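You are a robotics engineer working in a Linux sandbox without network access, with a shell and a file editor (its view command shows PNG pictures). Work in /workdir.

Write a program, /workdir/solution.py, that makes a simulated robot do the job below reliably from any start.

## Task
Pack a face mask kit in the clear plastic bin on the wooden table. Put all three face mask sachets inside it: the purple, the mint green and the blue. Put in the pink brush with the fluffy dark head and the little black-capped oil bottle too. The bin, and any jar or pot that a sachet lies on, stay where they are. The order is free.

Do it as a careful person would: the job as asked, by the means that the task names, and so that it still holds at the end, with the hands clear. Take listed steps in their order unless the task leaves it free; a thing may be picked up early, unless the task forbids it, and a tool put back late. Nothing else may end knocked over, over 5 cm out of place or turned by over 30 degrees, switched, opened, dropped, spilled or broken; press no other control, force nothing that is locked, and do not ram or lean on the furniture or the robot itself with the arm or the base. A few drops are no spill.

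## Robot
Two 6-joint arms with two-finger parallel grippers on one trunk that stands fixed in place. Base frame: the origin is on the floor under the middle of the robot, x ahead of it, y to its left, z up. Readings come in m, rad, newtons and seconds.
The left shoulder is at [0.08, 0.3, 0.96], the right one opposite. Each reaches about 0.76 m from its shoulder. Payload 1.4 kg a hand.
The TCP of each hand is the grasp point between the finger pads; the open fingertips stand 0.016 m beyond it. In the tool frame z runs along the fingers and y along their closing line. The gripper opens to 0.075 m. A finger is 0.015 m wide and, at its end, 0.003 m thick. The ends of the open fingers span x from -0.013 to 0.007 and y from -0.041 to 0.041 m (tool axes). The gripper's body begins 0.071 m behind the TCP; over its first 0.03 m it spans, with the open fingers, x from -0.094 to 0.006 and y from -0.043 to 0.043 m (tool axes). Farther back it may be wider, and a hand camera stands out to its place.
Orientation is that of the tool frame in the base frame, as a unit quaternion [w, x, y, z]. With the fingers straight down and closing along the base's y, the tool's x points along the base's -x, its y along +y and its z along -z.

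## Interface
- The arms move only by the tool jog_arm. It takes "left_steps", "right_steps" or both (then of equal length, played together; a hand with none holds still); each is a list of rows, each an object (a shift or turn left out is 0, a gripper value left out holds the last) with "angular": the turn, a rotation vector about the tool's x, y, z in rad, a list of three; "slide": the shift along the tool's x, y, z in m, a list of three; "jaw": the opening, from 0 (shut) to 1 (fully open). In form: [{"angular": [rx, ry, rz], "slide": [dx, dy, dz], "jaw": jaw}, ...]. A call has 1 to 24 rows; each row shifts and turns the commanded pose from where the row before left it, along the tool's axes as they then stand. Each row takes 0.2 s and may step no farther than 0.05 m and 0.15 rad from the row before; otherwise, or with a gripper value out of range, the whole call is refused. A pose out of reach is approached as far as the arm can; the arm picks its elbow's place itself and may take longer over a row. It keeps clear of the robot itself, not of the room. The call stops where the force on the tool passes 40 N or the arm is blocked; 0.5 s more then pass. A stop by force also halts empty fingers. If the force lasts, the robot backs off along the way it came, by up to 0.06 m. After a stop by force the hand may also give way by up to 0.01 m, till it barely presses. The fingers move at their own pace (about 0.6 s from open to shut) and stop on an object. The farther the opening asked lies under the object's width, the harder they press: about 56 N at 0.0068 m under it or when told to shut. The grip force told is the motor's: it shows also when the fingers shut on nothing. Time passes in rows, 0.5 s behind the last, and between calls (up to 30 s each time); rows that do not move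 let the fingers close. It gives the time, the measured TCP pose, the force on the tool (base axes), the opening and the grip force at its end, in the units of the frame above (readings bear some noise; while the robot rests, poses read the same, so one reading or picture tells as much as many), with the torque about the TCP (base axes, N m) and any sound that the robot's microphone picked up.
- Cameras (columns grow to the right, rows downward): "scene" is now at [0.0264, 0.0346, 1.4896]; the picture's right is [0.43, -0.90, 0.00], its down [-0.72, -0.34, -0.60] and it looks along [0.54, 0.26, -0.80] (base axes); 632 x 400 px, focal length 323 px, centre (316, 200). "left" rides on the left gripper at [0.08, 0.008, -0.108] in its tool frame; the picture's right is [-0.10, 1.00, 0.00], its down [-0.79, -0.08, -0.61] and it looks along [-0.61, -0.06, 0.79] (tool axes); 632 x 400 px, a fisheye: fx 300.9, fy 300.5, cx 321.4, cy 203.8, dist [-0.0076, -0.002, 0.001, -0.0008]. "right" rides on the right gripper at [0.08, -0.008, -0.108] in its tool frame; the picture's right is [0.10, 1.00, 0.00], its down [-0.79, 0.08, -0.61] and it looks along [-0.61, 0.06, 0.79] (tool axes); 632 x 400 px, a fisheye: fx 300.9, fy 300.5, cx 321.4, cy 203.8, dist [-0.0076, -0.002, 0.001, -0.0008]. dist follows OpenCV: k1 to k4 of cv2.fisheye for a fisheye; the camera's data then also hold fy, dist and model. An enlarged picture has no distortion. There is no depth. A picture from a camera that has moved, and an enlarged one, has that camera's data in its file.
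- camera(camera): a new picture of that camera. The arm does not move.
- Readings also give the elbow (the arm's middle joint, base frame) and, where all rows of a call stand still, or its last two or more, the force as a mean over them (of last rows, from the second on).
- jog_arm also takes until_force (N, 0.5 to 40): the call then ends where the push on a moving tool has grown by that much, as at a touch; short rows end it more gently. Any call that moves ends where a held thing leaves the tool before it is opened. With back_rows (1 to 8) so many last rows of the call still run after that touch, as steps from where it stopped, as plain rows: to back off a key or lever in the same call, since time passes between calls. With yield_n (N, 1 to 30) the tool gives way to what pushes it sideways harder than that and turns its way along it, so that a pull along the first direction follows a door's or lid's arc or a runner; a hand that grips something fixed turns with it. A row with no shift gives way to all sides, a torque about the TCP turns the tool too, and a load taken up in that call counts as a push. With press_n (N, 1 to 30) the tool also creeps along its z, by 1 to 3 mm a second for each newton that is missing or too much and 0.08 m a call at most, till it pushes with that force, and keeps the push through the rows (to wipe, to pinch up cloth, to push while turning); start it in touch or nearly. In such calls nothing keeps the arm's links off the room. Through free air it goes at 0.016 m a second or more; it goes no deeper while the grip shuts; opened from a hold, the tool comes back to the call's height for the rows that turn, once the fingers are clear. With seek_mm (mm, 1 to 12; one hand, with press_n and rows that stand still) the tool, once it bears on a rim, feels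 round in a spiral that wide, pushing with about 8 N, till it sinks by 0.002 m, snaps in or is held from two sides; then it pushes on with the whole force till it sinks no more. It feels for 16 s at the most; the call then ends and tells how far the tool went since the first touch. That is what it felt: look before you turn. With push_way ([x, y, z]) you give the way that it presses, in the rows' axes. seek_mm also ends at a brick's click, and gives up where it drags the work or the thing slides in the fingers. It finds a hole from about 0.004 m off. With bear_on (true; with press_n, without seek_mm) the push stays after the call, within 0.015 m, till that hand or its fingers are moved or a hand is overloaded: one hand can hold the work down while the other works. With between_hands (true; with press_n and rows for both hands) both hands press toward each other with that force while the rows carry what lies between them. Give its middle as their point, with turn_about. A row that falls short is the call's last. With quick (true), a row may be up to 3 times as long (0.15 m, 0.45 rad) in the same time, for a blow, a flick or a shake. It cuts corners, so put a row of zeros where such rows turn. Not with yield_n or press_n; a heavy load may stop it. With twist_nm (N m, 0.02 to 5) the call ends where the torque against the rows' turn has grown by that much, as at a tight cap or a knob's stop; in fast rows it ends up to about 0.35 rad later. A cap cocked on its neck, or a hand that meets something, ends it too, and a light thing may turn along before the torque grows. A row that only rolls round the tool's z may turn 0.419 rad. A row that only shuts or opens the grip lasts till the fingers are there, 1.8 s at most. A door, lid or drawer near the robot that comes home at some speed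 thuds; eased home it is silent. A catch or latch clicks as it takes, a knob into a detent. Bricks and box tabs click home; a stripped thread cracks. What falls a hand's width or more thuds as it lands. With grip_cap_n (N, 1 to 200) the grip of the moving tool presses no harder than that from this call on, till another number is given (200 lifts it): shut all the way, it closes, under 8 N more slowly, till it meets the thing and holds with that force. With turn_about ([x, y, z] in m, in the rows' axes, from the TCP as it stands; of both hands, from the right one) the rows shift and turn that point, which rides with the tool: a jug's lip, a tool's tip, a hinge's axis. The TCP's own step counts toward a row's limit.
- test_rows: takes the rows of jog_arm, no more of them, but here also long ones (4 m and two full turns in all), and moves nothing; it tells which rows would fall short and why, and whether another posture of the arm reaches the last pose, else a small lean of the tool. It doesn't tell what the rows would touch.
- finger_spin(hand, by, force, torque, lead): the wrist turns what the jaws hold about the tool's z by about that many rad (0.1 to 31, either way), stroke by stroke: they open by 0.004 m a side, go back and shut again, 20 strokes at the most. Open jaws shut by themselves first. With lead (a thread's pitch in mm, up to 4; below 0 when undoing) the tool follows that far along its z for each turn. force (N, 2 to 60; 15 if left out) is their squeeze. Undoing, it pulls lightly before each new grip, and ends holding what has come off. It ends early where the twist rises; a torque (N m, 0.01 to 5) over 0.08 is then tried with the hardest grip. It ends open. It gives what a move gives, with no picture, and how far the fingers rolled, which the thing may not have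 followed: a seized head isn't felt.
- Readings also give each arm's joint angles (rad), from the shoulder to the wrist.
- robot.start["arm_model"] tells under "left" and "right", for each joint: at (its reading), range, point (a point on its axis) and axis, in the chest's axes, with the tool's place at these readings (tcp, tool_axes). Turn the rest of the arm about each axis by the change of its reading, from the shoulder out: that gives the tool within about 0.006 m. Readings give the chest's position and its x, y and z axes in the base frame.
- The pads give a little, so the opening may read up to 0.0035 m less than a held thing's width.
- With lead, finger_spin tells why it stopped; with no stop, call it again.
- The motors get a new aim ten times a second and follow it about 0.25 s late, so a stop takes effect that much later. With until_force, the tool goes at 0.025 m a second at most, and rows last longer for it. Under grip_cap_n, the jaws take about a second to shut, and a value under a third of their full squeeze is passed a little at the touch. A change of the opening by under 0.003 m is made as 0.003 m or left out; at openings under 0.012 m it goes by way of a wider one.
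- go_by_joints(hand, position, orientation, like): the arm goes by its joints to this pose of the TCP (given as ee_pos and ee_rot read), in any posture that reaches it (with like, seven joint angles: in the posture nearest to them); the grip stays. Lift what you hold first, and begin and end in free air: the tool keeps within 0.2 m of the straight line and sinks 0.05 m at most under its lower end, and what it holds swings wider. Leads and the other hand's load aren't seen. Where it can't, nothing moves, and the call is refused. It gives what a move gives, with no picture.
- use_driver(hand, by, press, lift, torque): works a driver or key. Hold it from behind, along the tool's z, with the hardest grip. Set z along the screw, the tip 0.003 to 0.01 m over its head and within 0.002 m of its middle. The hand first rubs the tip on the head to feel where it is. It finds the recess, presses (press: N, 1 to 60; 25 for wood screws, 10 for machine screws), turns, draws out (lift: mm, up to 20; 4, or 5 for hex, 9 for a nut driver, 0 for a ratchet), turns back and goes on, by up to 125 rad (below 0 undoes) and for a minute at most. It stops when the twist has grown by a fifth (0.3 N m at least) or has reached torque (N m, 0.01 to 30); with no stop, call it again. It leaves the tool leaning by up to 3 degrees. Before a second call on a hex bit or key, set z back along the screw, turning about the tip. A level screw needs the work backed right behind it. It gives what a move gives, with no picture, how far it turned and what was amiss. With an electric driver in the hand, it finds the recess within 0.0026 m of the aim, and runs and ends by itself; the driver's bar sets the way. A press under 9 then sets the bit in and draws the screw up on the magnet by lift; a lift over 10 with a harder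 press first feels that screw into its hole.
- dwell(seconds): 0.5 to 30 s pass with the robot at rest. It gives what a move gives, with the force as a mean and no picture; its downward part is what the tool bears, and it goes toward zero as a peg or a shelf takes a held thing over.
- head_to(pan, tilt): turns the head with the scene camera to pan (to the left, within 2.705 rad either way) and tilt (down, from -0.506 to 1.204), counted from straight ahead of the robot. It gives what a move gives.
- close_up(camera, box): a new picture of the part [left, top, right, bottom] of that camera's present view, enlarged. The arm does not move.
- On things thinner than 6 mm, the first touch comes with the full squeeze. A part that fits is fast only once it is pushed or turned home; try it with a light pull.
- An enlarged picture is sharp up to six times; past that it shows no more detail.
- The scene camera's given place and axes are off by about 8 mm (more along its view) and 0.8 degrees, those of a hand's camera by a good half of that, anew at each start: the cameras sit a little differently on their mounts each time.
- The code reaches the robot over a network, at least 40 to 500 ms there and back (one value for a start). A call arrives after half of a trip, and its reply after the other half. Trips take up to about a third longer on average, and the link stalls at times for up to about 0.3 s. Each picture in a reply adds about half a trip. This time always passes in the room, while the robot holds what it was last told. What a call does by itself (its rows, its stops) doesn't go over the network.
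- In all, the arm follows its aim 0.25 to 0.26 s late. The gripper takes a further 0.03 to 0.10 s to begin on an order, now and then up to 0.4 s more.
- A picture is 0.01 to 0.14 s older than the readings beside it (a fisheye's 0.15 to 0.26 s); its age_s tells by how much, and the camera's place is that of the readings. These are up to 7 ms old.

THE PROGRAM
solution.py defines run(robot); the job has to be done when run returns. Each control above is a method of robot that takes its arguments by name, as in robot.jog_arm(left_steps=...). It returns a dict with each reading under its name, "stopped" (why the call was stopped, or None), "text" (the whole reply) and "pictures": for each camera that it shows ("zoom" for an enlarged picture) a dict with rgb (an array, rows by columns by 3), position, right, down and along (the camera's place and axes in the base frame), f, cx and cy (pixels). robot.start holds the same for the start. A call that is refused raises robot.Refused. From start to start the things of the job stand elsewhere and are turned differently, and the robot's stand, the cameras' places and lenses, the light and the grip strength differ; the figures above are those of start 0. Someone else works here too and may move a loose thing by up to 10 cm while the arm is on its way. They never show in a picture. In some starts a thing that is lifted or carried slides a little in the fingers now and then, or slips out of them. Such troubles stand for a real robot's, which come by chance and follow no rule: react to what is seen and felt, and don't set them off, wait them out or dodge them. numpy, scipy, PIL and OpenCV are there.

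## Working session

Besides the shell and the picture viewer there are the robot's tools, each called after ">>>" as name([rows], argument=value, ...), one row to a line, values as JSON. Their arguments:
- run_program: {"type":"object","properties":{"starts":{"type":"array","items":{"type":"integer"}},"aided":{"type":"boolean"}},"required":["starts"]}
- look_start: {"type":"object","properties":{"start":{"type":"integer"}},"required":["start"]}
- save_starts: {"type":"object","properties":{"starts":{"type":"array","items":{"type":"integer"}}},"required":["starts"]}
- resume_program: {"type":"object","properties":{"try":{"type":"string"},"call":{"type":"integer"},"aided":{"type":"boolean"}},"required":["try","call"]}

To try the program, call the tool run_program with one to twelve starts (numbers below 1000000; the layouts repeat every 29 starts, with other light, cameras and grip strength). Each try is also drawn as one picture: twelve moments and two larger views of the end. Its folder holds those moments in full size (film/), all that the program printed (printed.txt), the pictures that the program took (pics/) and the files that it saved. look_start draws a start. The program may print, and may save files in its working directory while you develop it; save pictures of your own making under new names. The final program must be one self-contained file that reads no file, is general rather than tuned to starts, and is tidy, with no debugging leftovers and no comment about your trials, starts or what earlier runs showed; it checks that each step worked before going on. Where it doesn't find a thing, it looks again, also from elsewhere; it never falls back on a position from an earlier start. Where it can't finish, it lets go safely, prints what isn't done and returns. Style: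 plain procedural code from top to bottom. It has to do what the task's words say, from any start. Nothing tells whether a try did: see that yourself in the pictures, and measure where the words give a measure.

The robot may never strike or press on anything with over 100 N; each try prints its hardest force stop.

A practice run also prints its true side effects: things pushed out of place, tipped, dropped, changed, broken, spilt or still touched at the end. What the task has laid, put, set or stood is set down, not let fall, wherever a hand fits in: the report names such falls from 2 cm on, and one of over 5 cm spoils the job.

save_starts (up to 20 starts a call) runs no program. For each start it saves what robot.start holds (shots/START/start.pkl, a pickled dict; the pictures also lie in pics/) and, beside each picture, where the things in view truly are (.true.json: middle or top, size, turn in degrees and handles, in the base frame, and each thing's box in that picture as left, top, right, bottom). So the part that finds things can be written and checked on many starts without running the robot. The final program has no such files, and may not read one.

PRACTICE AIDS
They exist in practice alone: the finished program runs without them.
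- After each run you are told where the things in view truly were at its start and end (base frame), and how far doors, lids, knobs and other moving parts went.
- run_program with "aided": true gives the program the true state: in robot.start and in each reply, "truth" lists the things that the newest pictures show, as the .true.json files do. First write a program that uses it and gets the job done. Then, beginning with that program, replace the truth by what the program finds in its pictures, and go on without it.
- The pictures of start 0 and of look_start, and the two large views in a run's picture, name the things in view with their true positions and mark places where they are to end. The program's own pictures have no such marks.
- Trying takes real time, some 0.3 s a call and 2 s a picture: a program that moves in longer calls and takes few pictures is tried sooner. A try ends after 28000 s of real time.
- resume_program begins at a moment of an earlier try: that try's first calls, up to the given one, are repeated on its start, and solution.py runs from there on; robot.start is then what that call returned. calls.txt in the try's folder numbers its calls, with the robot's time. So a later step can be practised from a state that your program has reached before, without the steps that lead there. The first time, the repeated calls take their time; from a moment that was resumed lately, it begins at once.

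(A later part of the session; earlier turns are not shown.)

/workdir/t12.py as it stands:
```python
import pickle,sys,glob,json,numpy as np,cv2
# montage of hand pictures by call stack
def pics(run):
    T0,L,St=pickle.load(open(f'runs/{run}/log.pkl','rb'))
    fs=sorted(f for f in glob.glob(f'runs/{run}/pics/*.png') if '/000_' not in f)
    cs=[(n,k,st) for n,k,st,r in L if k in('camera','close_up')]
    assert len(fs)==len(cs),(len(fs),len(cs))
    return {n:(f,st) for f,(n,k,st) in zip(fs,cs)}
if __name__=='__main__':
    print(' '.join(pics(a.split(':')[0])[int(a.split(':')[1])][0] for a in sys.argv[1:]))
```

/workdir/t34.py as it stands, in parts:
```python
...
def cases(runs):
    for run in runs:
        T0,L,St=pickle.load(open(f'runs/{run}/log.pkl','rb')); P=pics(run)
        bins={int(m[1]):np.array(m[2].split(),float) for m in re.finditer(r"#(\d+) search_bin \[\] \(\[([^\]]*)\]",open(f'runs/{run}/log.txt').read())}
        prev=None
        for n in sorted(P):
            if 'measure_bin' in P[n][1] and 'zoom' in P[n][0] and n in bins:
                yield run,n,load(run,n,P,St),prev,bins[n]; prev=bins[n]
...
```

View /workdir/m.png

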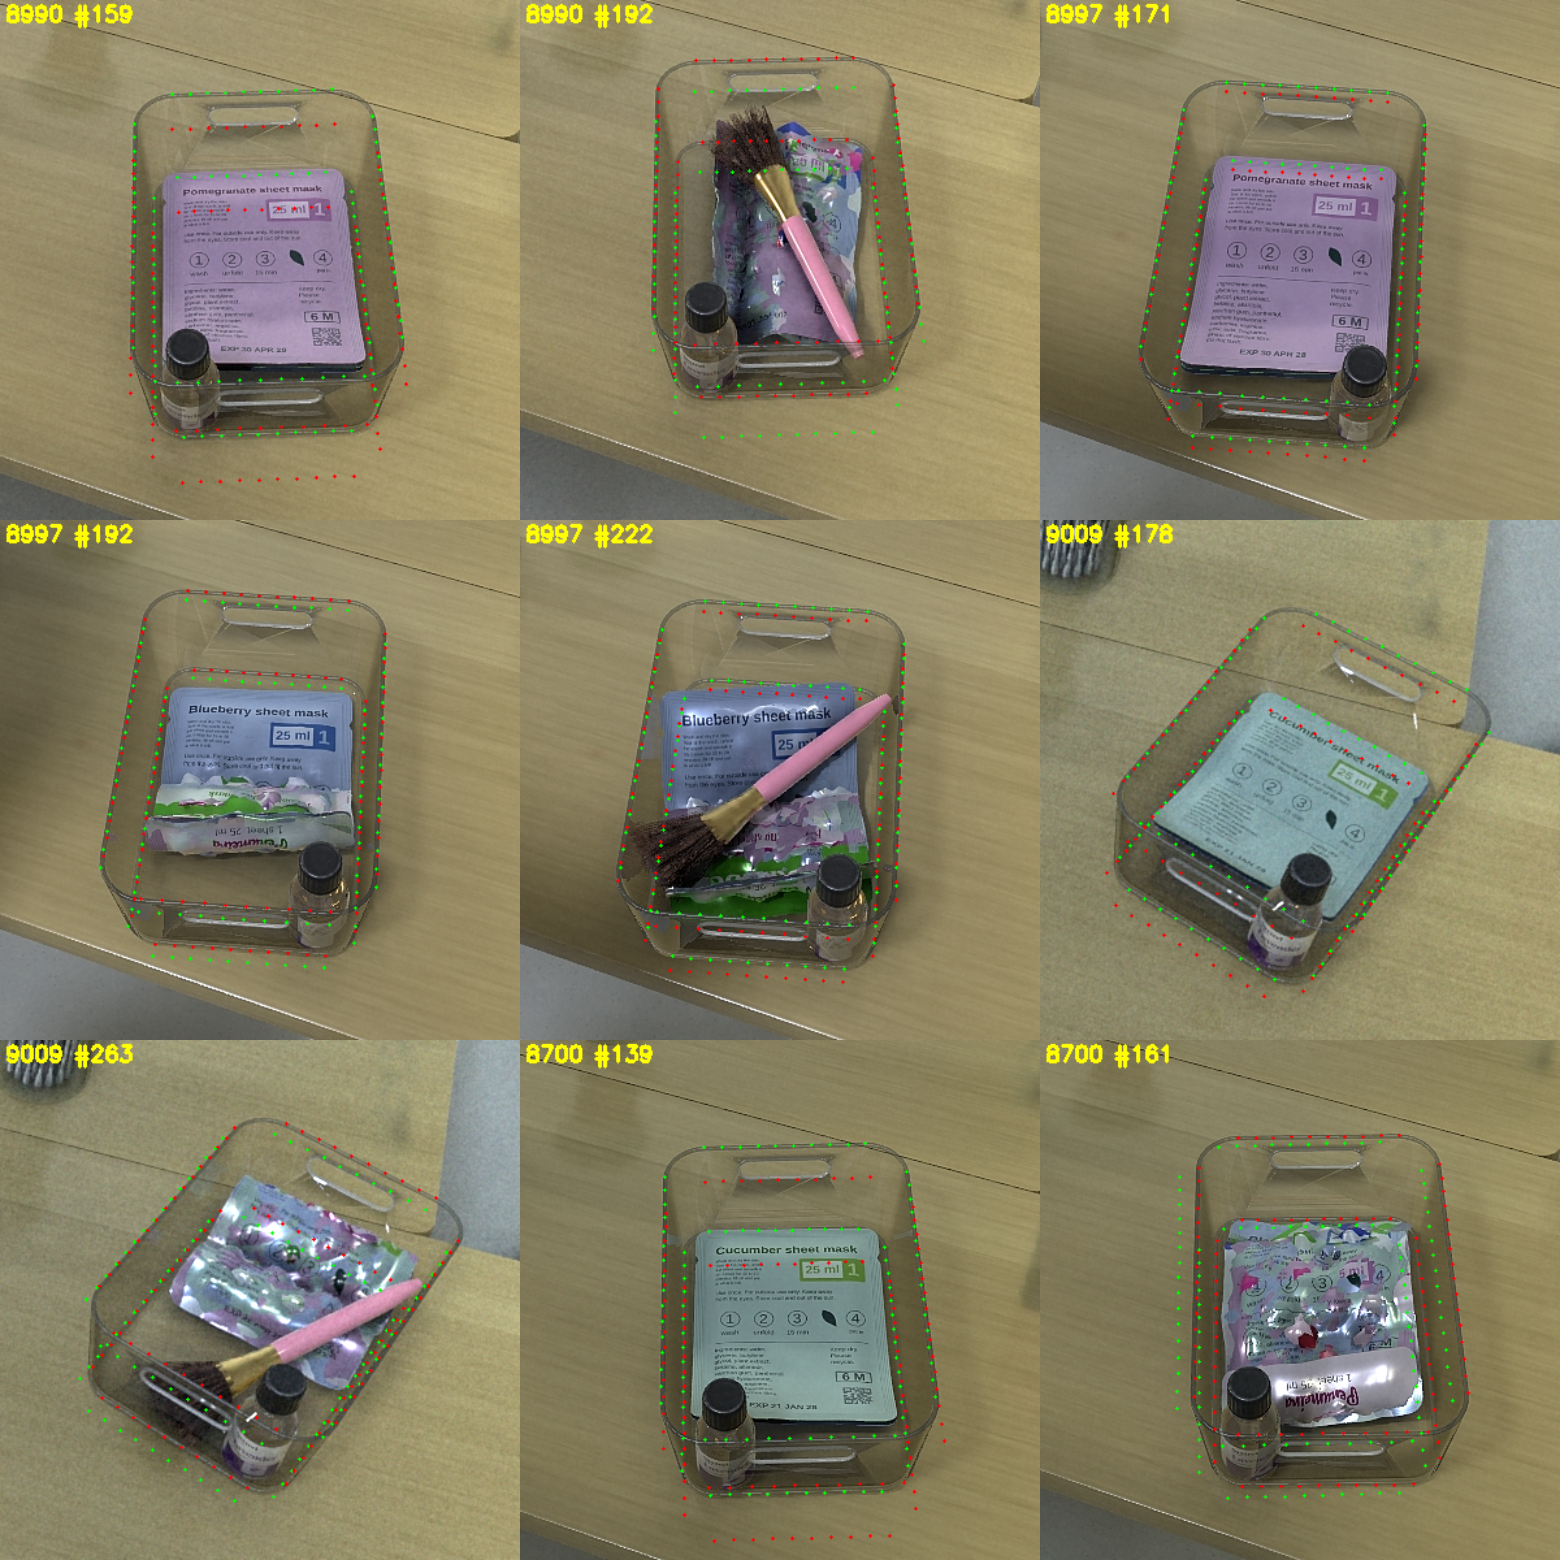

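```bash
cd /workdir; cat src/70_job.py; cat src/50_plan.py
```

```text
# ---------------------------------------------------------------- taking and setting down

SACHET_SQUEEZE = 5.0
SOLID_SQUEEZE = 40.0
LEAST_WIDTH = {"brush": 0.007, "bottle": 0.014, **dict.fromkeys(TINTS, 0.0007)}


def shut(hand, squeeze):
    jog(hand, [{"jaw": 0.0}, {}, {}, {}], grip_cap_n=squeeze)


def holds(hand, name):
    return gap_of(hand) > LEAST_WIDTH[name] and S["reading"][hand + "_grip_force"] > 1.5


def check_hold(hand, name):
    if not holds(hand, name):
        raise Failed("the fingers are empty")


def carry(hand, load, tcp, axes):
    swing(hand, solve(hand, tcp, axes)[0], load)
    settle(hand, tcp, axes, 0.003)
    check_hold(hand, load["name"])


def withdraw(hand):
    """Let go, draw the hand back and up, and park it."""
    for _ in range(3):
        try:
            tcp, axes = tool(hand)
            if tcp[2] < 0.93 and np.abs(joints(hand) - PARK[hand]).max() > 0.2:
                set_gap(hand, gap_of(hand) + 0.012)
                straight(hand, tcp - 0.035 * axes[:, 2] + np.array([[0.005], [0.08]]) * UP, [axes, axes], 0.06)
            return park(hand)
        except Failed as failure:
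            print(f"{hand} arm: {failure}")


def take_sachet(name, hand, grip, pick):
    """Pinch a sachet by an end that overhangs its jar."""
    sachet = S["things"][name]
    set_gap(hand, PINCH_GAP)
    tcp, axes = pick_path(sachet, *pick, grip)
    swing(hand, solve(hand, tcp[0], axes[0])[0])
    seen, share, _ = fit_sachet(hand_picture(hand), name, sachet, 1e-4)
    if still_there(name, sachet, share > 0.45 and np.linalg.norm((seen - sachet)[:3] * [1, 1, 0.08]) < 0.015):
        sachet = seen
    tcp, axes = pick_path(sachet, *pick, grip)
    straight(hand, tcp[1], axes[1])
    settle(hand, tcp[1], axes[1], 0.004)
    straight(hand, tcp[2], axes[2], 0.05)
    settle(hand, tcp[2], axes[2], 0.003)
    shut(hand, SACHET_SQUEEZE)
    check_hold(hand, name)
    at, turned = tool(hand)
    level = frame(sachet[2] + pick[0], pick[1])
    grip = (np.arctan2(*(level.T @ turned[:, 2])[1::-1]), grip[1], (at[:2] - sachet[:2]) @ level[:2, 1])
    return {"name": name, "grip": grip, "lift": (tcp[2:], axes[2:])}


def lay_sachet(hand, load):
    """Lower a hanging sachet into the bin and drape it on the floor."""
    cost, way = best_lay(hand, load["grip"])
    if cost == np.inf:
        raise Failed("no way to lay it was found")
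    tcp, axes = lay_path(*way, load["grip"])
    carry(hand, load, tcp[0], axes[0])
    check_bin()
    straight(hand, tcp[1], axes[1], 0.06)
    straight(hand, tcp[2], axes[2], 0.06)
    straight(hand, tcp[3:6], axes[3:6], 0.06)
    settle(hand, tcp[5], axes[5], 0.004)
    set_gap(hand, RELEASE_GAP)
    straight(hand, tcp[6], axes[6], 0.06)


def take_solid(name, hand, grip):
    """Grip the brush by its handle or the bottle by its cap."""
    set_gap(hand, TAKE_GAP[name])
    yaw = best_take(hand, name, grip)[1]
    tcp, axes = take_path(name, yaw, grip)
    swing(hand, solve(hand, tcp[0], axes[0])[0])
    cam = hand_picture(hand)
    add_solid_colours(cam)
    middle, axis = S["things"][name]
    score, (seen, seen_axis) = fit_solid(cam, name, (middle, axis), TABLE)
    ray = (seen - cam["position"]) / np.linalg.norm(seen - cam["position"])
    off = np.cross(ray, np.cross(seen - middle, ray))
    if still_there(name, middle, score > 0.6 and np.linalg.norm(off) < 0.013 and seen_axis @ axis > 0.985):
        S["things"][name] = middle + 0.7 * off * [1, 1, 0], axis
        tcp, axes = take_path(name, yaw, grip)
    near = 1 if name == "bottle" else 2
    straight(hand, tcp[near], axes[near], 0.08)
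    settle(hand, tcp[near], axes[near])
    straight(hand, tcp[3], axes[3], 0.05)
    settle(hand, tcp[3], axes[3])
    shut(hand, SOLID_SQUEEZE)
    check_hold(hand, name)
    return dict(solid_load(name, grip, *tool(hand)), lift=(tcp[3:], axes[3:]))


def set_solid_down(hand, load):
    """Set the brush or the bottle down in the bin."""
    name = load["name"]
    cost, place, roll = best_set_down(hand, load, load["places"])
    if cost == np.inf:
        raise Failed("no way to set it down was found")
    tcp, axes = set_down_path(load, place, roll)
    carry(hand, load, tcp[0], axes[0])
    check_bin()
    for i, within in ((1, 0.003), (2, 0.002)):
        straight(hand, tcp[i], axes[i], 0.06)
        settle(hand, tcp[i], axes[i], within)
    creep_down(hand, tcp[3])
    check_hold(hand, name)
    set_gap(hand, load["gap"])
    straight(hand, tcp[2::-2], axes[2::-2], 0.06)


def stand_aside(hand, load):
    """Raise a load and swing it out of the head camera's view of the bin."""
    tcp, axes = tool(hand)
    straight(hand, tcp + max(load["lift"][0][-1, 2] + 0.02 - tcp[2], 0.01) * UP, axes, 0.06)
    swing(hand, np.r_[min(joints(hand)[0], -0.45), joints(hand)[1:]], load)


def deliver(hand, load):
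    """Lift a load and bring it to its place. After a mishap, back away and try anew; in the end, put it back."""
    name, (tcp, axes) = load["name"], load["lift"]
    del S["things"][name]
    S["taken"][name] = S["things"]["bin"], S["bin view"]
    straight(hand, tcp[1:], axes[1:], 0.07)
    for attempt in range(4):
        try:
            if attempt:
                stand_aside(hand, load)
                survey([])
            check_hold(hand, name)
            return lay_sachet(hand, load) if name in TINTS else set_solid_down(hand, load)
        except Failed:
            S["reading"] = S["robot"].dwell(seconds=1.0)
            if not holds(hand, name):
                raise
    stand_aside(hand, load)
    carry(hand, load, tcp[-1], axes[-1])
    straight(hand, tcp[-2::-1], axes[-2::-1], 0.05)
    raise Failed("it could not be brought to its place")


# ---------------------------------------------------------------- the job

def pack_solid(name):
    places = bin_places(name)
    _, hand, grip = plan_solid(name, places)
    if hand is None:
        raise Failed("no way to take it was found")
    deliver(hand, dict(take_solid(name, hand, grip), places=places))
    park(hand)


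def pack_sachet(name):
    _, hand, grip, pick = plan_sachet(name)
    if hand is None:
        raise Failed("no way to take it was found")
    deliver(hand, take_sachet(name, hand, grip, pick))
    park(hand)


def prepare():
    """Fold the arms away, find the things, and calibrate the cameras and the arms."""
    for hand in SIDE:
        tcp, axes = tool(hand)
        straight(hand, tcp + 0.09 * UP, axes, 0.2)
        park(hand)
    first_look()
    survey(KIT)
    for hand in SIDE:
        calibrate_arm(hand)
        park(hand)


def pack_kit():
    """Look, pack the next thing that is not in the bin, and look again."""
    tries = dict.fromkeys(KIT, 0)
    while True:
        survey([name for name in KIT if name not in TINTS or name not in S["packed"]])
        waiting = [name for name in KIT if name in S["things"] and name not in S["packed"] and tries[name] < 6]
        if not waiting:
            return
        name = min(waiting, key=lambda name: tries[name] // 3)
        tries[name] += 1
        try:
            (pack_sachet if name in TINTS else pack_solid)(name)
        except Failed as failure:
            print(f"{KIT[name]}: {failure}")
            for hand in SIDE:
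                withdraw(hand)


def run(robot):
    S.clear()
    S.update(robot=robot, reading=robot.start, things={}, taken={}, doubted={}, packed=set(), cast={},
             head_fix=np.zeros(6), arm_fix={hand: np.zeros(15) for hand in SIDE},
             views={hand: [] for hand in SIDE})
    try:
        prepare()
        pack_kit()
    except (Failed, robot.Refused) as failure:
        print(f"Stopped: {failure}")
        for hand in SIDE:
            withdraw(hand)
    left_out = [KIT[name] for name in KIT if name not in S["packed"]]
    print("Not in the bin: " + ", ".join(left_out) if left_out else "The kit is packed.")
# ---------------------------------------------------------------- planning for sachets

PINCH_DEPTH = 0.015      # from the sachet's edge to the TCP
PINCH_GAP = 0.034
RELEASE_GAP = 0.016
FREE_LENGTH = 2 * SACHET_HALF[0] - PINCH_DEPTH
DROOP = 0.6


def pinch_axes(skew, sign):
    """Tool axes in the frame (along, across, face) of the sachet's held end."""
    z = heading(skew)
    return np.column_stack([np.cross(sign * UP, z), sign * UP, z])


def hanging(pitch):
    """Points (ahead, up) along a sachet that hangs from a pinch of this pitch."""
    t = (np.arange(8) + 0.5) / 8
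    angle = pitch + (np.pi / 2 - pitch) * DROOP * (1 - (1 - t) ** 3)
    return np.cumsum(np.column_stack([np.cos(angle), -np.sin(angle)]), 0) * FREE_LENGTH / 8


def pick_path(sachet, end, pitch, grip):
    """Tool poses: above, before the edge, at the pinch, peeling off, lifted."""
    skew, sign, offset = grip
    level = frame(sachet[2] + end)
    axes = frame(sachet[2] + end, pitch) @ pinch_axes(skew, sign)
    pinch = np.array([sachet[0], sachet[1], sachet[3]]) + level @ [PINCH_DEPTH - SACHET_HALF[0], offset, 0.002]
    back = -0.05 * level @ heading(skew / 2)
    lifted = 0.018 * level[:, 0] + (0.035 - hanging(pitch)[-1, 1]) * UP
    tcp = pinch + np.array([back + 0.085 * UP, back, 0 * back, 0.006 * level[:, 0] + 0.05 * UP, lifted])
    return tcp, np.array([axes] * len(tcp))


def bottle_corner(end):
    """The signs (ahead, left) of the bin's corner in which the bottle stands, seen from one end; else zeros."""
    if "bottle" in S["things"] and S["things"]["bottle"][1][2] > 0.7 and in_bin(S["things"]["bottle"][0]):
        x, y, yaw = S["things"]["bin"]
        return np.sign(local(S["things"]["bottle"][0], x, y, yaw + end))
    return np.zeros(2)


def lay_path(end, flip, twist, first_pitch, last_pitch, height, grip):
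    """Tool poses: over the bin, past the rim, far end on the floor, draping (3), drawn out.

    The hanging end passes the rim twisted, which leaves it more room at both sides.
    """
    skew, sign, offset = grip
    x, y, yaw = S["things"]["bin"]
    floor = stack_top() + 0.003
    ahead, left = bottle_corner(end)
    shift, aside = np.interp(ahead, [-1, 0, 1], [0.013, 0.0, -0.017]), flip * offset - 0.002 * left
    tip = hanging(first_pitch)[-1]
    first = np.array([0.066 + shift - tip[0], floor - tip[1]])
    last = np.array([-0.052 + shift + 0.5 * (height - 0.035), floor + height])
    steps = [(0.035, twist, -tip[0], z - tip[1], first_pitch) for z in (BIN_TOP + 0.035, BIN_TOP - 0.022)]
    for t in (0.0, 1 / 3, 2 / 3, 1.0):
        u, z = first + (last - first) * [np.sin(t * np.pi / 2), t]
        steps.append((0.0, 0.0, u, z, first_pitch + (last_pitch - first_pitch) * t))
    steps.append((0.0, 0.0, last[0] - 0.006, BIN_TOP + 0.04, last_pitch))
    held = np.diag([1.0, flip, flip]) @ pinch_axes(skew, sign)
    tcp = [[x, y, 0] + pivot * heading(yaw + end) + frame(yaw + end + turn) @ [u, aside, z]
           for pivot, turn, u, z, _ in steps]
    return np.array(tcp), np.array([frame(yaw + end + turn, pitch) @ held for _, turn, _, _, pitch in steps])


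def best_lay(hand, grip):
    """The cheapest way to lay a sachet in this grip: its cost and its parameters."""
    def cheapest(ways, part):
        tcp, axes = map(np.array, zip(*[lay_path(*way, grip) for way in ways]))
        cost = tightness(*rate(hand, tcp[:, part], axes[:, part], RELEASE_GAP))
        cost += [1.5 * (flip < 0) + 0.5 * (abs(twist) < 0.6) + 0.3 * (first < 0.7) + 0.3 * abs(last - 1.15)
                 + 40 * (height - heights[0]) + 5 * (bottle_corner(end)[0] > 0)
                 for end, flip, twist, first, last, height in ways]
        return [(cost[i], ways[i]) for i in np.argsort(cost)]

    heights = (0.044, 0.056) if bottle_corner(0).any() else (0.032, 0.044, 0.056)
    drapes = cheapest(list(itertools.product((0, np.pi), (1, -1), [0.75], np.radians([35, 55]),
                                             np.radians([55, 66, 77]), heights)), slice(2, None))
    ways = []
    for _, (end, flip, _, *drape) in drapes[:10]:
        ahead, left = bottle_corner(end)
        ways += [(end, flip, twist, *drape) for twist in (-0.75, 0.75, -0.45, 0.45) if ahead <= 0 or twist * left > 0]
    return cheapest(ways, slice(None))[0]


def plan_sachet(name, limit=np.inf):
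    """The hand, the grip and the way of picking with which a sachet is best taken and laid."""
    sachet = S["things"][name]
    grips = list(itertools.product(np.radians([-45, -30, -15, 0, 15, 30, 45]), (1, -1),
                                   (-0.03, -0.015, 0.0, 0.015, 0.03)))
    picks = list(itertools.product((0, np.pi), np.radians([13, 19, 25, 31, 37, 43])))
    tcp, axes = map(np.array, zip(*[pick_path(sachet, *pick, grip) for grip in grips for pick in picks]))
    effort = np.array([(skew / 0.7) ** 2 + 0.5 * (offset / 0.03) ** 2 + 1.2 * ((pitch - 0.22) / 0.4) ** 2
                       for skew, _, offset in grips for _, pitch in picks])
    options = []
    for hand in SIDE:
        room, margin = rate(hand, tcp, axes, PINCH_GAP, skip=(name, name + " support"))
        cost = (tightness(room, margin) + effort).reshape(len(grips), -1)
        options += [(row.min(), hand, grip, picks[row.argmin()]) for grip, row in zip(grips, cost)]
    best = (limit, None, None, None)
    for cost, hand, grip, pick in sorted(options, key=lambda option: option[0]):
        if cost + 0.4 >= best[0]:
            break
        best = min(best, (cost + best_lay(hand, grip)[0], hand, grip, pick), key=lambda option: option[0])
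    return best
```

```bash
cd /workdir; cat src/60_solids.py; cat src/30_move.py; cat src/45_solids_see.py
```

```text
# ---------------------------------------------------------------- planning for the brush and the bottle

TAKE_GAP = {"brush": 0.04, "bottle": 0.058}
CAP = 0.033              # from the bottle's middle to that of its cap
CORNERS = np.array([[1, 1], [1, -1], [-1, 1], [-1, -1]]) * [0.077, 0.043]
CARRY = 0.125
TIP_ROOM = 0.008         # between the fingertips and the sachets, which crumple when they are pressed


def top_grip(yaw, lean, sign):
    """Tool axes that point down, lean towards a heading and close across it."""
    z = heading(yaw) * np.sin(lean) - UP * np.cos(lean)
    y = sign * heading(yaw + np.pi / 2)
    return np.column_stack([np.cross(y, z), y, z])


def tip_depth(axes, gap):
    """How far the lowest corner of the fingertips lies below the TCP."""
    corners = np.array(list(itertools.product((-0.01, 0.007), (-gap / 2 - 0.003, gap / 2 + 0.003), (0.016,))))
    return -(corners @ axes[2]).min()


def take_path(name, yaw, grip):
    """Tool poses: far from the thing, nearer (2), at the grip, lifted."""
    lean, sign, shift = grip
    axes = top_grip(yaw, lean, sign)
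    middle, axis = S["things"][name]
    tcp = middle + shift * axis + 0.003 * axes[:, 0]
    tcp[2] = max(tcp[2], TABLE + tip_depth(axes, TAKE_GAP[name]) + 0.0015)
    tcp = np.array([tcp - back * axes[:, 2] for back in (0.12, 0.06, 0.025, 0.0)] + [tcp + CARRY * UP])
    return tcp, np.array([axes] * len(tcp))


def pose_in_bin(name, place, standing):
    """The middle and the axis of the brush or the bottle at a place (along, across, turn) in the bin."""
    x, y, _ = placed(place[..., :2], *S["things"]["bin"], 0).T
    return resting(name, x, y, S["things"]["bin"][2] + place[..., 2], stack_top(), standing)


def set_down_path(load, place, roll):
    """Tool poses from high over a place in the bin down to the release."""
    yaw = S["things"]["bin"][2] + place[2]
    axes = rot(roll * heading(yaw)) @ top_grip(yaw, *load["grip"][:2])
    tcp = pose_in_bin(load["name"], place, load["standing"])[0] - axes @ load["offset"]
    tcp[2] = max(tcp[2] + 0.001 * (1 if stack_top() > BIN_FLOOR else -1),
                 stack_top() + tip_depth(axes, load["gap"]) + TIP_ROOM)
    outward = placed(place[:2], 0, 0, S["things"]["bin"][2], 0)
    tcp = tcp + [rise * UP - inward * outward for rise, inward in ((CARRY, 0.12), (0.06, 0.1), (0.027, 0.03), (0, 0))]
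    return tcp, np.array([axes] * len(tcp))


def solid_load(name, grip, tcp, axes):
    """The brush or the bottle as a tool at this pose holds it, and the opening that frees it."""
    middle, axis = S["things"][name]
    under = np.array([a + t * (b - a) - r * UP for a, b, r in capsules(name, (middle, axis)) for t in (0, 0.5, 1)])
    standing = axis[2] > 0.7
    return {"name": name, "grip": grip, "standing": standing, "offset": (middle - tcp) @ axes * [1, 0, 1],
            "points": (under - tcp) @ axes, "gap": 0.025 if name == "brush" else 0.031 if standing else 0.045}


def corner_places():
    """The bin's corners, each costed by how well the sachets are then laid beside the bottle."""
    pose, places = S["things"]["bottle"], []
    for corner in CORNERS:
        S["things"]["bottle"] = pose_in_bin("bottle", np.r_[corner, 0], True)
        cost = sum(plan_sachet(name, 8.0)[0] for name in TINTS if name in S["things"])
        cost += 8 * (obstacle_distance(S["things"]["bottle"][0] - 0.03 * UP, ("bin", "bottle"), 0.0) < BOTTLE_RADIUS)
        places += [(np.r_[corner - inset * np.sign(corner), turn], cost + 400 * inset)
                   for inset in (0.0, 0.004) for turn in np.radians(range(0, 360, 15))]
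    S["things"]["bottle"] = pose
    least = min(cost for _, cost in places)
    return [(place, cost - least) for place, cost in places]


def bin_places(name):
    """Places in the bin, each with its cost: the corners for the standing bottle, else the roomiest ones."""
    if S["things"][name][1][2] > 0.7:
        return corner_places()
    grid = np.array(list(itertools.product(np.linspace(-0.045, 0.045, 7), np.linspace(-0.03, 0.03, 5),
                                           np.radians(np.arange(0, 360, 10)))))
    room = np.min([obstacle_distance(a + t * (b - a), (name,), floor=0.0) - r
                   for a, b, r in capsules(name, pose_in_bin(name, grid, False)) for t in np.linspace(0, 1, 9)], 0)
    cost = 3 * np.clip(1 - room / 0.016, 0, None) ** 2 + 6 * np.abs(grid[:, 0]) + 6 * np.abs(grid[:, 1])
    return [(grid[i], cost[i]) for i in np.argsort(cost)[:24]]


def best_take(hand, name, grip):
    """The cheapest heading in which this grip takes the thing: its cost and the heading."""
    axis = S["things"][name][1]
    standing = axis[2] > 0.7
    yaws = np.radians(np.arange(0, 360, 15)) if standing else [np.arctan2(axis[1], axis[0])]
    tcp, axes = map(np.array, zip(*[take_path(name, yaw, grip) for yaw in yaws]))
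    cost = tightness(*rate(hand, tcp, axes, TAKE_GAP[name], (name,), tips_free=not standing))
    return cost.min(), yaws[cost.argmin()]


def best_set_down(hand, load, places):
    """The cheapest way to set a load down at one of these places: its cost, the place and the roll."""
    rolls = [0.0] if load["standing"] else [0.0, 0.25, -0.25, 0.5, -0.5]
    ways = [(place, roll, cost + 2 * abs(roll)) for place, cost in places for roll in rolls]
    tcp, axes = map(np.array, zip(*[set_down_path(load, place, roll) for place, roll, _ in ways]))
    cost = tightness(*rate(hand, tcp, axes, load["gap"], (load["name"],), tips_free=not load["standing"]))
    cost += [way[2] for way in ways]
    return cost.min(), *ways[cost.argmin()][:2]


def plan_solid(name, places):
    """The hand and the grip (lean, sign, shift) with which the brush or the bottle best gets to a place."""
    standing = S["things"][name][1][2] > 0.7
    leans = np.radians([0, 15, 30, 42, 55] if standing else [0, 15, -15, 28, -28, 40, -40])
    shifts = [0.0, -0.02, -0.04] if name == "brush" else [CAP if standing else 0.0]
    best = (np.inf, None, None)
    for shift, lean, sign, hand in itertools.product(shifts, leans, (1, -1), SIDE):
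        grip, cost = (lean, sign, shift), 1.5 * abs(lean) + 50 * (shifts[0] - shift)
        if cost < best[0]:
            take_cost, yaw = best_take(hand, name, grip)
            cost += take_cost
        if cost < best[0]:
            tcp, axes = take_path(name, yaw, grip)
            cost += best_set_down(hand, solid_load(name, grip, tcp[3], axes[3]), places)[0]
        if cost < best[0]:
            best = (cost, hand, grip)
    return best


# ---------------------------------------------------------------- moving

def joints(hand):
    return np.delete(S["reading"][hand + "_joint angles"], 2)


def tool(hand):
    return true_pose(hand, joints(hand))


def gap_of(hand):
    return S["reading"][hand + "_finger_gap"]


def jog(hand, rows, **options):
    """Play rows on one arm; raises Failed where the robot stops them."""
    for i in range(0, len(rows), 24):
        try:
            S["reading"] = S["robot"].jog_arm(**{hand + "_steps": rows[i:i + 24]}, **options)
        except S["robot"].Refused as refusal:
            raise Failed(f"a move was refused: {refusal}")
        if S["reading"]["stopped"]:
            raise Failed(S["reading"]["stopped"])


def set_gap(hand, gap):
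    jog(hand, [{"jaw": float(np.clip(gap / FULL_GAP, 0, 1))}])


def follow(hand, q, speed, **options):
    """Move along a dense list of joint readings, easing in and out."""
    tcp, axes = chain(hand, q)[:2]
    shift = np.linalg.norm(np.diff(tcp, axis=0), axis=1)
    turn = np.linalg.norm(rotvec(axes[:-1].transpose(0, 2, 1) @ axes[1:]), axis=1)
    length = np.r_[0, np.cumsum(np.maximum(shift / (0.2 * speed), turn / 0.125) + 1e-9)]
    pace = np.ones(int(np.ceil(length[-1])))
    if len(pace) > 3:
        pace = np.r_[0.3, 0.7, pace[2:], 0.7, 0.3]
    marks = np.r_[0, np.cumsum(pace)] * length[-1] / pace.sum()
    tcp, axes = chain(hand, np.column_stack([np.interp(marks, length, joint) for joint in q.T]))[:2]
    jog(hand, [{"slide": (a.T @ (p1 - p0)).tolist(), "angular": rotvec(a.T @ b).tolist()}
               for p0, p1, a, b in zip(tcp, tcp[1:], axes, axes[1:])], **options)


def straight(hand, tcps, axes, speed=0.1, **options):
    """Move the tool on straight lines through true poses."""
    poses = [tool(hand)] + list(zip(np.reshape(tcps, (-1, 3)), np.reshape(axes, (-1, 3, 3))))
    t = np.linspace(0, 1, 21)[1:, None]
    path = [joints(hand)[None]]
    for (p0, a), (p1, b) in zip(poses, poses[1:]):
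        path.append(solve(hand, p0 + t * (p1 - p0), a @ rot(t * rotvec(a.T @ b)))[0])
    path = np.clip(np.vstack(path), LIMITS[:, 0] - 0.02, LIMITS[:, 1] + 0.02)
    if np.abs(np.diff(path, axis=0)).max() > 0.4:
        raise Failed("no straight way there")
    follow(hand, path, speed, **options)


def settle(hand, tcp, axes, within=0.002):
    """Take out what the soft joints have left between the tool and its aim."""
    for _ in range(3):
        at, turned = tool(hand)
        if np.linalg.norm(at - tcp) < within and np.linalg.norm(rotvec(turned.T @ axes)) < 0.02:
            break
        straight(hand, tcp, axes)


def creep_down(hand, tcp):
    """Sink to a pose in ever shorter steps; end early where the load stands on something."""
    for _ in range(20):
        at, turned = tool(hand)
        left = at[2] - tcp[2]
        if left < 0.0007:
            break
        step = np.clip(0.4 * left, 0.0015, 0.008)
        aside = np.clip(0.5 * (tcp - at), -step / 2, step / 2) * [1, 1, 0]
        jog(hand, [{"slide": ((aside - step * UP) @ turned).tolist()}])
        if tool(hand)[0][2] > at[2] - 0.4 * step and S["reading"][hand + "_contact_force"][2] > 5:
            break


def load_points(tcp, axes, load):
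    """Points of a carried thing in the room; a sachet's free part droops."""
    if load["name"] not in TINTS:
        return tcp[:, None] + np.einsum("nij,kj->nki", axes, load["points"])
    skew, sign, offset = load["grip"]
    held = axes @ pinch_axes(skew, sign).T
    along, across, face = held[..., 0], held[..., 1], held[..., 2]
    droop = DROOP * np.arctan2(-face[:, 2], -along[:, 2])
    angle = droop[:, None, None] * (1 - (1 - (np.arange(8) + 0.5) / 8) ** 3)[:, None]
    line = np.cumsum(np.cos(angle) * along[:, None] + np.sin(angle) * face[:, None], 1) * FREE_LENGTH / 8
    return np.concatenate([tcp[:, None] + line + (v - offset) * across[:, None]
                           for v in np.linspace(-SACHET_HALF[1], SACHET_HALF[1], 5)], 1)


def swing(hand, goal, load=None, room=0.03):
    """Go to joint readings on an arc that is high enough to clear everything."""
    start = joints(hand)
    t = np.linspace(0, 1, 41)[:, None]
    gap = gap_of(hand)
    best = (-np.inf, None)
    for rise in np.arange(0, 0.9, 0.06):
        bump = rise * np.minimum(1, 2 * np.sin(np.pi * t)) * np.array([0, 1, 0, 0, 0, 0])
        path = start + (goal - start) * t - bump
        free = clearance(hand, path, gap)
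        if load:
            free = np.minimum(free, obstacle_distance(load_points(*true_pose(hand, path), load)).min(1))
        wanted = np.minimum(np.minimum(free[0] + 0.15 * t[:, 0], free[-1] + 0.15 * (1 - t[:, 0])), room)
        best = max(best, ((free - wanted).min() - 0.002 * rise, path), key=lambda option: option[0])
        if best[0] > -0.004:
            break
    follow(hand, best[1], 0.13 if load else 0.22)


def park(hand):
    """Fold the arm to its side, out of the head camera's way."""
    if np.abs(joints(hand) - PARK[hand]).max() > 0.1:
        swing(hand, PARK[hand])


# ---------------------------------------------------------------- seeing the brush and the bottle

def marks(lengths, radius, first, last, count):
    """Points (along, sideways, towards the camera) on arcs round an axis; angles in degrees."""
    angles = np.radians(np.linspace(first, last, count))
    return np.array([[s, radius * np.sin(a), radius * np.cos(a)] for s in lengths for a in angles])


HANDLE, TUFT, LABEL = np.linspace(-0.072, 0.0, 10), np.linspace(0.054, 0.076, 4), np.linspace(-0.032, -0.004, 5)
# For each thing: a colour, its weight, points that have it and points that have not.
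TEMPLATES = {
    "brush": [("pink", 0.5, marks(HANDLE, 0.007, -35, 35, 3), marks(HANDLE, 0.0105, -90, 90, 2)),
              ("pink", 0.2, marks([-0.083, -0.08, 0.002, 0.005], 0.002, 0, 0, 1),
               marks([-0.096, -0.093, 0.013, 0.016], 0.002, 0, 0, 1)),
              ("tuft", 0.3, marks(TUFT, 0.012, -50, 50, 3), marks([0.02, 0.03, -0.11, -0.13], 0.008, -20, 20, 2))],
    "bottle": [("black", 0.65, np.vstack([marks([0.027], 0.009, -90, 90, 7), marks([0.039], 0.009, 0, 330, 12)]),
                np.vstack([marks([0.021], 0.0155, -90, 90, 7), marks([0.044], 0.0155, 90, 270, 7)])),
               ("label", 0.35, marks(LABEL, 0.016, -50, 50, 5), marks(LABEL, 0.021, -90, 90, 2))]}


def add_solid_colours(cam):
    """Give a picture maps, from 0 to 1, of the colours of the brush and the bottle."""
    small = cv2.resize(np.clip(cam["light"], 0, 255).astype(np.uint8), None, fx=0.25, fy=0.25,
                       interpolation=cv2.INTER_AREA)
    around = cv2.medianBlur(cv2.dilate(small, np.ones((5, 5), np.uint8)), 31)
    light = cam["light"] / (cv2.resize(around, cam["light"].shape[::-1]).astype(np.float32) + 1)
    red, blue = cam["tint"][..., 0], cam["tint"][..., 1]

    def ramp(value, low, high):
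        return np.clip((value - low) / (high - low), 0, 1).astype(np.float32)

    cam["pink"] = ramp(red, 0.19, 0.27) * ramp(red, 0.6, 0.5) * ramp(np.abs(blue - PINK[1]), 0.24, 0.14) \
        * ramp(light, 0.3, 0.45)
    cam["tuft"] = ramp(light, 0.62, 0.45) * ramp(red, 0.0, 0.1) * ramp(blue, -0.35, -0.2)
    cam["black"] = ramp(light, 0.56, 0.4) * ramp(red, 0.2, 0.1)
    cam["label"] = ramp(blue, -0.2, -0.08) * np.maximum(ramp(light, 0.45, 0.7), ramp(blue, 0.15, 0.3))


def likeness(cam, name, middles, axes):
    """From about 0 to 1: how well the picture shows the brush or the bottle at each of these poses."""
    side = np.cross(axes, middles - cam["position"]) + 1e-9
    side /= np.linalg.norm(side, axis=1, keepdims=True)
    frames = np.stack([axes, side, np.cross(axes, side)], 1)
    score = 0
    for colour, weight, *groups in TEMPLATES[name]:
        for sign, points in zip((1, -1), groups):
            pixels = project(cam, middles[:, None] + points @ frames)
            seen = read_at(cam["free"], pixels) > 0
            values = np.where(seen, read_at(cam[colour], pixels), 0.5)
            score = score + sign * weight * np.average(values, 1, np.where(seen, 1.0, 0.4))
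    return score


def resting(name, x, y, yaw, rest, standing):
    """Middles and axes of the brush or the bottle as it rests on a surface."""
    if standing:
        return np.stack([x, y, 0 * x + rest + BOTTLE_HEIGHT / 2], -1), 0 * heading(yaw) + UP
    height, slope = (0.01, 0.065) if name == "brush" else (BOTTLE_RADIUS, 0.0)
    return np.stack([x, y, 0 * x + rest + height], -1), heading(yaw) + slope * UP


def fit_solid(cam, name, guess, rest):
    """Fit the brush or the bottle near a guess (middle, axis): its likeness and its pose."""
    middle, axis = guess
    standing = axis[2] > 0.7
    pose = np.array([middle[0], middle[1], np.arctan2(axis[1], axis[0])])
    steps = np.array(list(itertools.product(range(-4, 5), range(-4, 5), [0] if standing else range(-3, 4))), float)
    for size in (0.003, 0.001):
        trials = pose + steps * [size, size, 15 * size]
        score = likeness(cam, name, *resting(name, *trials.T, rest, standing))
        pose = trials[score > score.max() - 0.02].mean(0)
    return score.max(), resting(name, *pose, rest, standing)


def solid_guesses(cam, name):
    """Poses in which a pink patch could be the brush's handle, or a black one the bottle's cap."""
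    mask = opened(cam["pink" if name == "brush" else "black"] * cam["free"] > 0.5, 2)
    for pixels in blobs(cv2.morphologyEx(mask, cv2.MORPH_CLOSE, np.ones((5, 5))), 30):
        points = on_plane(cam, pixels, TABLE + 0.012)
        x, y, _ = points.mean(0)
        axis = np.linalg.svd(points - points.mean(0), full_matrices=False)[2][0]
        length = np.ptp(points @ axis)
        if name == "brush" and 0.03 < length < 0.2:
            yaw = np.repeat(np.arctan2(axis[1], axis[0]) + np.array([0, np.pi]), 17)
            out = np.tile(np.linspace(0.0, 0.08, 17), 2)
            yield resting(name, x + out * np.cos(yaw), y + out * np.sin(yaw), yaw, TABLE, False)
        elif name == "bottle" and 0.015 < length < 0.08:
            yaw = np.radians(np.arange(0, 360, 10))
            yield resting(name, x - 0.0325 * np.cos(yaw), y - 0.0325 * np.sin(yaw), yaw, TABLE, False)
            cap = on_plane(cam, pixels.mean(0)[None], TABLE + 0.074)
            yield resting(name, cap[:, 0], cap[:, 1], yaw[:1], TABLE, True)


def on_wood(cam, point):
    """Whether the table's top shows round a point."""
    ring = project(cam, np.r_[point[:2], TABLE] + 0.04 * heading(np.linspace(0, 2 * np.pi, 24)))
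    return (np.linalg.norm(read_at(cam["tint"], ring) - WOOD, axis=1) < 0.17).mean() > 0.3


def see_on_table(cam, name):
    """The best sighting of the brush or the bottle on the table: its likeness and its pose."""
    add_solid_colours(cam)
    sightings = [(0.0, None)]
    for middles, axes in solid_guesses(cam, name):
        score = likeness(cam, name, middles, axes)
        best = score.argmax()
        if score[best] > 0.25 and in_reach(middles[best]) and on_wood(cam, middles[best]):
            sightings.append(fit_solid(cam, name, (middles[best], axes[best]), TABLE))
    return max(sightings, key=lambda sighting: sighting[0])


def see_in_bin(cam, name):
    """The best sighting of the brush or the bottle in the bin: its likeness and its pose."""
    add_solid_colours(cam)
    cam["label"] *= 1 - np.max([colour_map(cam, sachet) for sachet in TINTS], 0)
    half = 0.04 if name == "brush" else 0.085
    grid = np.dstack(np.meshgrid(np.arange(-half, half, 0.004), np.arange(-0.06, 0.06, 0.004))).reshape(-1, 2)
    x, y, _ = placed(grid, *S["things"]["bin"], 0).T
    ways = [(yaw, False) for yaw in np.radians(range(0, 360, 6))] + [(0.0, True)] * (name == "bottle")
    sightings = []
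    for yaw, standing in ways:
        middles, axes = resting(name, x, y, 0 * x + yaw, stack_top(), standing)
        score = likeness(cam, name, middles, axes)
        sightings.append((score.max() + 0.08 * standing, (middles[score.argmax()], axes[score.argmax()])))
    return fit_solid(cam, name, max(sightings, key=lambda sighting: sighting[0])[1], stack_top())
```

```bash
cd /workdir; cat src/20_geom.py; ls runs | tail -45 | tr '\n' ' '
```

```text
# ---------------------------------------------------------------- geometry

def rot(vector):
    return Rotation.from_rotvec(vector).as_matrix()


def rotvec(matrix):
    return Rotation.from_matrix(matrix).as_rotvec()


def heading(yaw):
    return np.stack([np.cos(yaw), np.sin(yaw), 0.0 * np.asarray(yaw)], -1)


def frame(yaw, pitch=0.0):
    """Axes (ahead, left, up) of a direction that dips by pitch."""
    ahead = heading(yaw) * np.cos(pitch) - UP * np.sin(pitch)
    left = heading(yaw + np.pi / 2)
    return np.column_stack([ahead, left, heading(yaw) * np.sin(pitch) + UP * np.cos(pitch)])


def placed(points, x, y, yaw, z):
    """Points of a flat shape, laid at a place on a level plane."""
    c, s = np.cos(yaw), np.sin(yaw)
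    u, v = points[..., 0], points[..., 1]
    return np.stack([x + c * u - s * v, y + s * u + c * v, z + 0.0 * u], -1)


def local(points, x, y, yaw):
    c, s = np.cos(yaw), np.sin(yaw)
    u, v = points[..., 0] - x, points[..., 1] - y
    return c * u + s * v, c * v - s * u


def outline(half_x, half_y, corner, step=0.005):
    """Points on the straight sides of a rounded rectangle, and their outward normals."""
    points, normals = [], []
    for k, (c, s) in enumerate([(1, 0), (0, 1), (-1, 0), (0, -1)]):
        out, along = (half_y, half_x - corner) if k % 2 else (half_x, half_y - corner)
        t = np.linspace(-along, along, int(2 * along / step) + 1)
        points.append(np.column_stack([out * c - t * s, out * s + t * c]))
        normals.append(np.tile([float(c), float(s)], (len(t), 1)))
    return np.vstack(points), np.vstack(normals)


def rect_distance(u, v, half_x, half_y, corner):
    a, b = np.abs(u) - half_x + corner, np.abs(v) - half_y + corner
    return np.hypot(np.maximum(a, 0), np.maximum(b, 0)) + np.minimum(np.maximum(a, b), 0) - corner


def prism_distance(side, height):
    return np.hypot(np.maximum(side, 0), np.maximum(height, 0)) + np.minimum(np.maximum(side, height), 0)


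def segment_distance(points, a, b):
    t = np.clip(((points - a) * (b - a)).sum(-1) / ((b - a) ** 2).sum(-1), 0, 1)
    return np.linalg.norm(points - a - t[..., None] * (b - a), axis=-1)


# ---------------------------------------------------------------- kinematics

def shoulder(hand):
    return np.array([0.06, 0.3 * SIDE[hand], 0.96])


def chain(hand, q):
    """TCP, tool axes, elbow, wrist and the wrist's yaw axis at joint angles q."""
    side, q = SIDE[hand], np.asarray(q, float)
    out, across = heading(-side * q[..., 0]), heading(np.pi / 2 - side * q[..., 0])

    def link(angle):
        return np.sin(angle)[..., None] * out + np.cos(angle)[..., None] * UP

    elbow = shoulder(hand) + 0.02 * out + UPPER_ARM * link(q[..., 1])
    wrist = elbow + FOREARM * link(q[..., 1] + q[..., 2] - ELBOW_BEND)
    dip = q[..., 1] + q[..., 2] + q[..., 3]
    yaw, roll = (side * (q[..., 4] - np.pi / 2))[..., None], (-side * q[..., 5])[..., None]
    axis = link(dip + np.pi / 2)
    z = np.cos(yaw) * link(dip) + np.sin(yaw) * across
    x = np.cos(roll) * axis + np.sin(roll) * np.cross(z, axis)
    tcp = wrist + WRIST * link(dip) + TOOL_Z * z + TOOL_X * x
    return tcp, np.stack([x, np.cross(z, x), z], -1), elbow, wrist, axis


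def true_pose(hand, q):
    """Where the tool really is when the joints read q."""
    fix = S["arm_fix"][hand]
    tcp, axes = chain(hand, q + fix[:6])[:2]
    return tcp + fix[6:9], axes


def solve(hand, tcp, axes):
    """Joint readings that put the tool really at a pose, and their least distance from a limit."""
    side, fix = SIDE[hand], S["arm_fix"][hand]
    x, z = axes[..., 0], axes[..., 2]
    w = tcp - fix[6:9] - TOOL_Z * z - TOOL_X * x - shoulder(hand)
    turn = np.arctan2(w[..., 1], w[..., 0])
    out, across = heading(turn), heading(turn + np.pi / 2)
    dip = np.arctan2((z * out).sum(-1), z[..., 2])
    r = np.hypot(w[..., 0], w[..., 1]) - 0.02 - WRIST * np.sin(dip)
    h = w[..., 2] - WRIST * np.cos(dip)
    stretch = (r * r + h * h - UPPER_ARM ** 2 - FOREARM ** 2) / (2 * UPPER_ARM * FOREARM)
    bend = np.arccos(np.clip(stretch, -1, 1))
    lift = np.arctan2(r, h) - np.arctan2(FOREARM * np.sin(bend), UPPER_ARM + FOREARM * np.cos(bend))
    pitch = (dip - lift - bend - ELBOW_BEND + np.pi) % (2 * np.pi) - np.pi
    axis = np.cos(dip)[..., None] * out - np.sin(dip)[..., None] * UP
    roll = np.arctan2((np.cross(axis, x) * z).sum(-1), (axis * x).sum(-1))
    yaw = np.arcsin(np.clip((z * across).sum(-1), -1, 1))
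    q = np.stack([-side * turn, lift, bend + ELBOW_BEND, pitch, np.pi / 2 + side * yaw, -side * roll], -1) - fix[:6]
    margin = np.minimum(q - LIMITS[:, 0], LIMITS[:, 1] - q).min(-1)
    return q, np.minimum(margin, np.where(np.abs(stretch) > 1, -1.0, 9.0))


# ---------------------------------------------------------------- clearance

def hand_spheres(gap):
    """The gripper as spheres (x, y, z, radius) in the tool frame."""
    depth = [-0.068, -0.056, -0.047, -0.037, -0.017, 0.0, 0.014]
    width = [-0.098, -0.098, -0.07, -0.054, -0.033, -0.018, -0.008]
    thick = [0.028, 0.028, 0.024, 0.019, 0.008, 0.005, 0.003]
    spheres = []
    for z in np.linspace(-0.066, 0.014, 11):
        far = np.interp(z, depth, width)
        for x, s in itertools.product(np.linspace(far, 0.007, int((0.007 - far) / 0.02) + 2), (1, -1)):
            spheres.append([x, s * (gap / 2 + np.interp(z, depth, thick)), z, 0.0])
    for x, y in itertools.product(np.linspace(-0.088, -0.007, 6), (-0.036, 0.0, 0.036)):
        spheres.append([x, y, -0.084, 0.014])
    spheres += [[-0.045, 0, z, 0.032] for z in (-0.11, -0.13, -0.15, -0.17)]
    spheres += [[x, 0, -0.13, 0.009] for x in (0.0, 0.02, 0.04, 0.06)]
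    return np.array(spheres + [[-0.09, 0, -0.108, 0.016], [0.08, 0, -0.122, 0.023]])


def stack_top():
    return BIN_FLOOR + 0.0036 * sum(name in TINTS for name in S["packed"])


def obstacle_distance(points, skip=(), floor=TABLE):
    """Distance of points from the table and the things on it."""
    z = points[..., 2]
    distance = z - floor
    for name, thing in S["things"].items():
        if name in skip:
            continue
        if name == "bin":
            u, v = local(points, *thing)
            taper = 0.1 * np.clip(BIN_TOP - z, 0, None)
            d = prism_distance(np.abs(rect_distance(u, v, *BIN_RIM) + taper) - 0.002, z - BIN_TOP)
        elif name == "brush" or name == "bottle":
            d = np.min([segment_distance(points, a, b) - r for a, b, r in capsules(name, thing)], 0)
        elif name.endswith("support"):
            side = np.hypot(points[..., 0] - thing[0], points[..., 1] - thing[1]) - SUPPORT_RADIUS
            d = prism_distance(side, z - thing[2])
        else:
            side = rect_distance(*local(points, *thing[:3]), *SACHET_HALF, 0.003)
            d = prism_distance(side, np.abs(z - thing[3]) - 0.003)
        distance = np.minimum(distance, d)
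    return distance


def capsules(name, thing):
    """The brush or the bottle, given by its middle and its axis, as capsules."""
    middle, axis = thing
    if name == "brush":
        return [(middle - 0.08 * axis, middle + 0.04 * axis, 0.008),
                (middle + 0.05 * axis, middle + 0.072 * axis, 0.017)]
    return [(middle - 0.028 * axis, middle + 0.028 * axis, BOTTLE_RADIUS)]


def clearance(hand, q, gap, skip=(), tips_free=False):
    """Least distance of the arm from the things, the table and itself, for each row of q."""
    fix = S["arm_fix"][hand]
    tcp, axes, elbow, wrist, axis = chain(hand, q + fix[:6])
    spheres = hand_spheres(gap)
    points = tcp[..., None, :] + np.einsum("...ij,kj->...ki", axes, spheres[:, :3])
    if tips_free:
        points[..., spheres[:, 2] > -0.005, 2] += 0.014
    knuckle = tcp - TOOL_Z * axes[..., 2] - TOOL_X * axes[..., 0]
    links = np.stack([knuckle - 0.04 * axis, (knuckle + wrist) / 2, wrist, (2 * wrist + elbow) / 3], -2)
    radii = np.r_[spheres[:, 3], 0.038, 0.04, 0.048, 0.042]
    room = (obstacle_distance(np.concatenate([points, links], -2) + fix[6:9], skip) - radii).min(-1)
    foot = shoulder(hand)
    own = np.minimum(segment_distance(points[..., -12:, :], foot, elbow[..., None, :]) - 0.05,
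                     segment_distance(points[..., -12:, :], foot, foot - 0.12 * UP) - 0.07)
    return np.minimum(room, (own - spheres[-12:, 3]).min(-1))


def rate(hand, tcp, axes, gap, skip=(), tips_free=False):
    """For candidate paths (one a row): their least clearance and least joint margin."""
    q, margin = solve(hand, tcp, axes)
    margin = margin.min(1)
    margin[np.abs(np.diff(q, axis=1)).max((1, 2), initial=0) > 1.2] = -1
    room = np.full(len(q), -1.0)
    good = np.flatnonzero(margin > 0.02)
    for part in np.array_split(good, len(good) // 100 + 1):
        if len(part):
            room[part] = clearance(hand, q[part], gap, skip, tips_free).min(1)
    return room, margin


def tightness(room, margin):
    """The cost of a small clearance or joint margin."""
    cost = 3 * np.clip(1 - room / 0.014, 0, None) ** 2 + 1.5 * np.clip(1 - margin / 0.2, 0, None) ** 2
    return np.where((room > 0.002) & (margin > 0.02), cost, np.inf)


017_start4005 018_start2056 019_start2056 020_start2913 020_start2945 020_start2975 020_start3005 020_start3036 020_start3066 020_start3096 020_start3126 020_start3156 020_start3186 020_start3217 020_start3247 021_start3247 022_start3247 023_start5800 023_start5830 023_start5860 023_start5890 023_start5920 023_start5950 023_start5980 023_start6010 023_start6048 023_start6086 023_start6117 023_start6147 024_start8700 024_start8701 024_start8704 024_start8719 025_start8990 025_start8991 025_start8994 025_start8997 025_start9000 025_start9002 025_start9003 025_start9004 025_start9009 025_start9013 025_start9015 025_start9017 
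```

```bash
cd /workdir; cat > t35.py <<'EOF'
import os,glob,pickle
from t34 import *
runs=[os.path.basename(r) for r in sorted(glob.glob('runs/02[0345]_start*'))]
D=[]
for run in runs:
    try:
        for _,n,cam,prev,got in cases([run]):
            D.append((run,n,{k:v for k,v in cam.items() if k not in('tint','light','free')},prev,got))
    except Exception as e: print(run,e)
pickle.dump(D,open('bins.pkl','wb')); print(len(D))
EOF
python3 t35.py
```

```text
394
```

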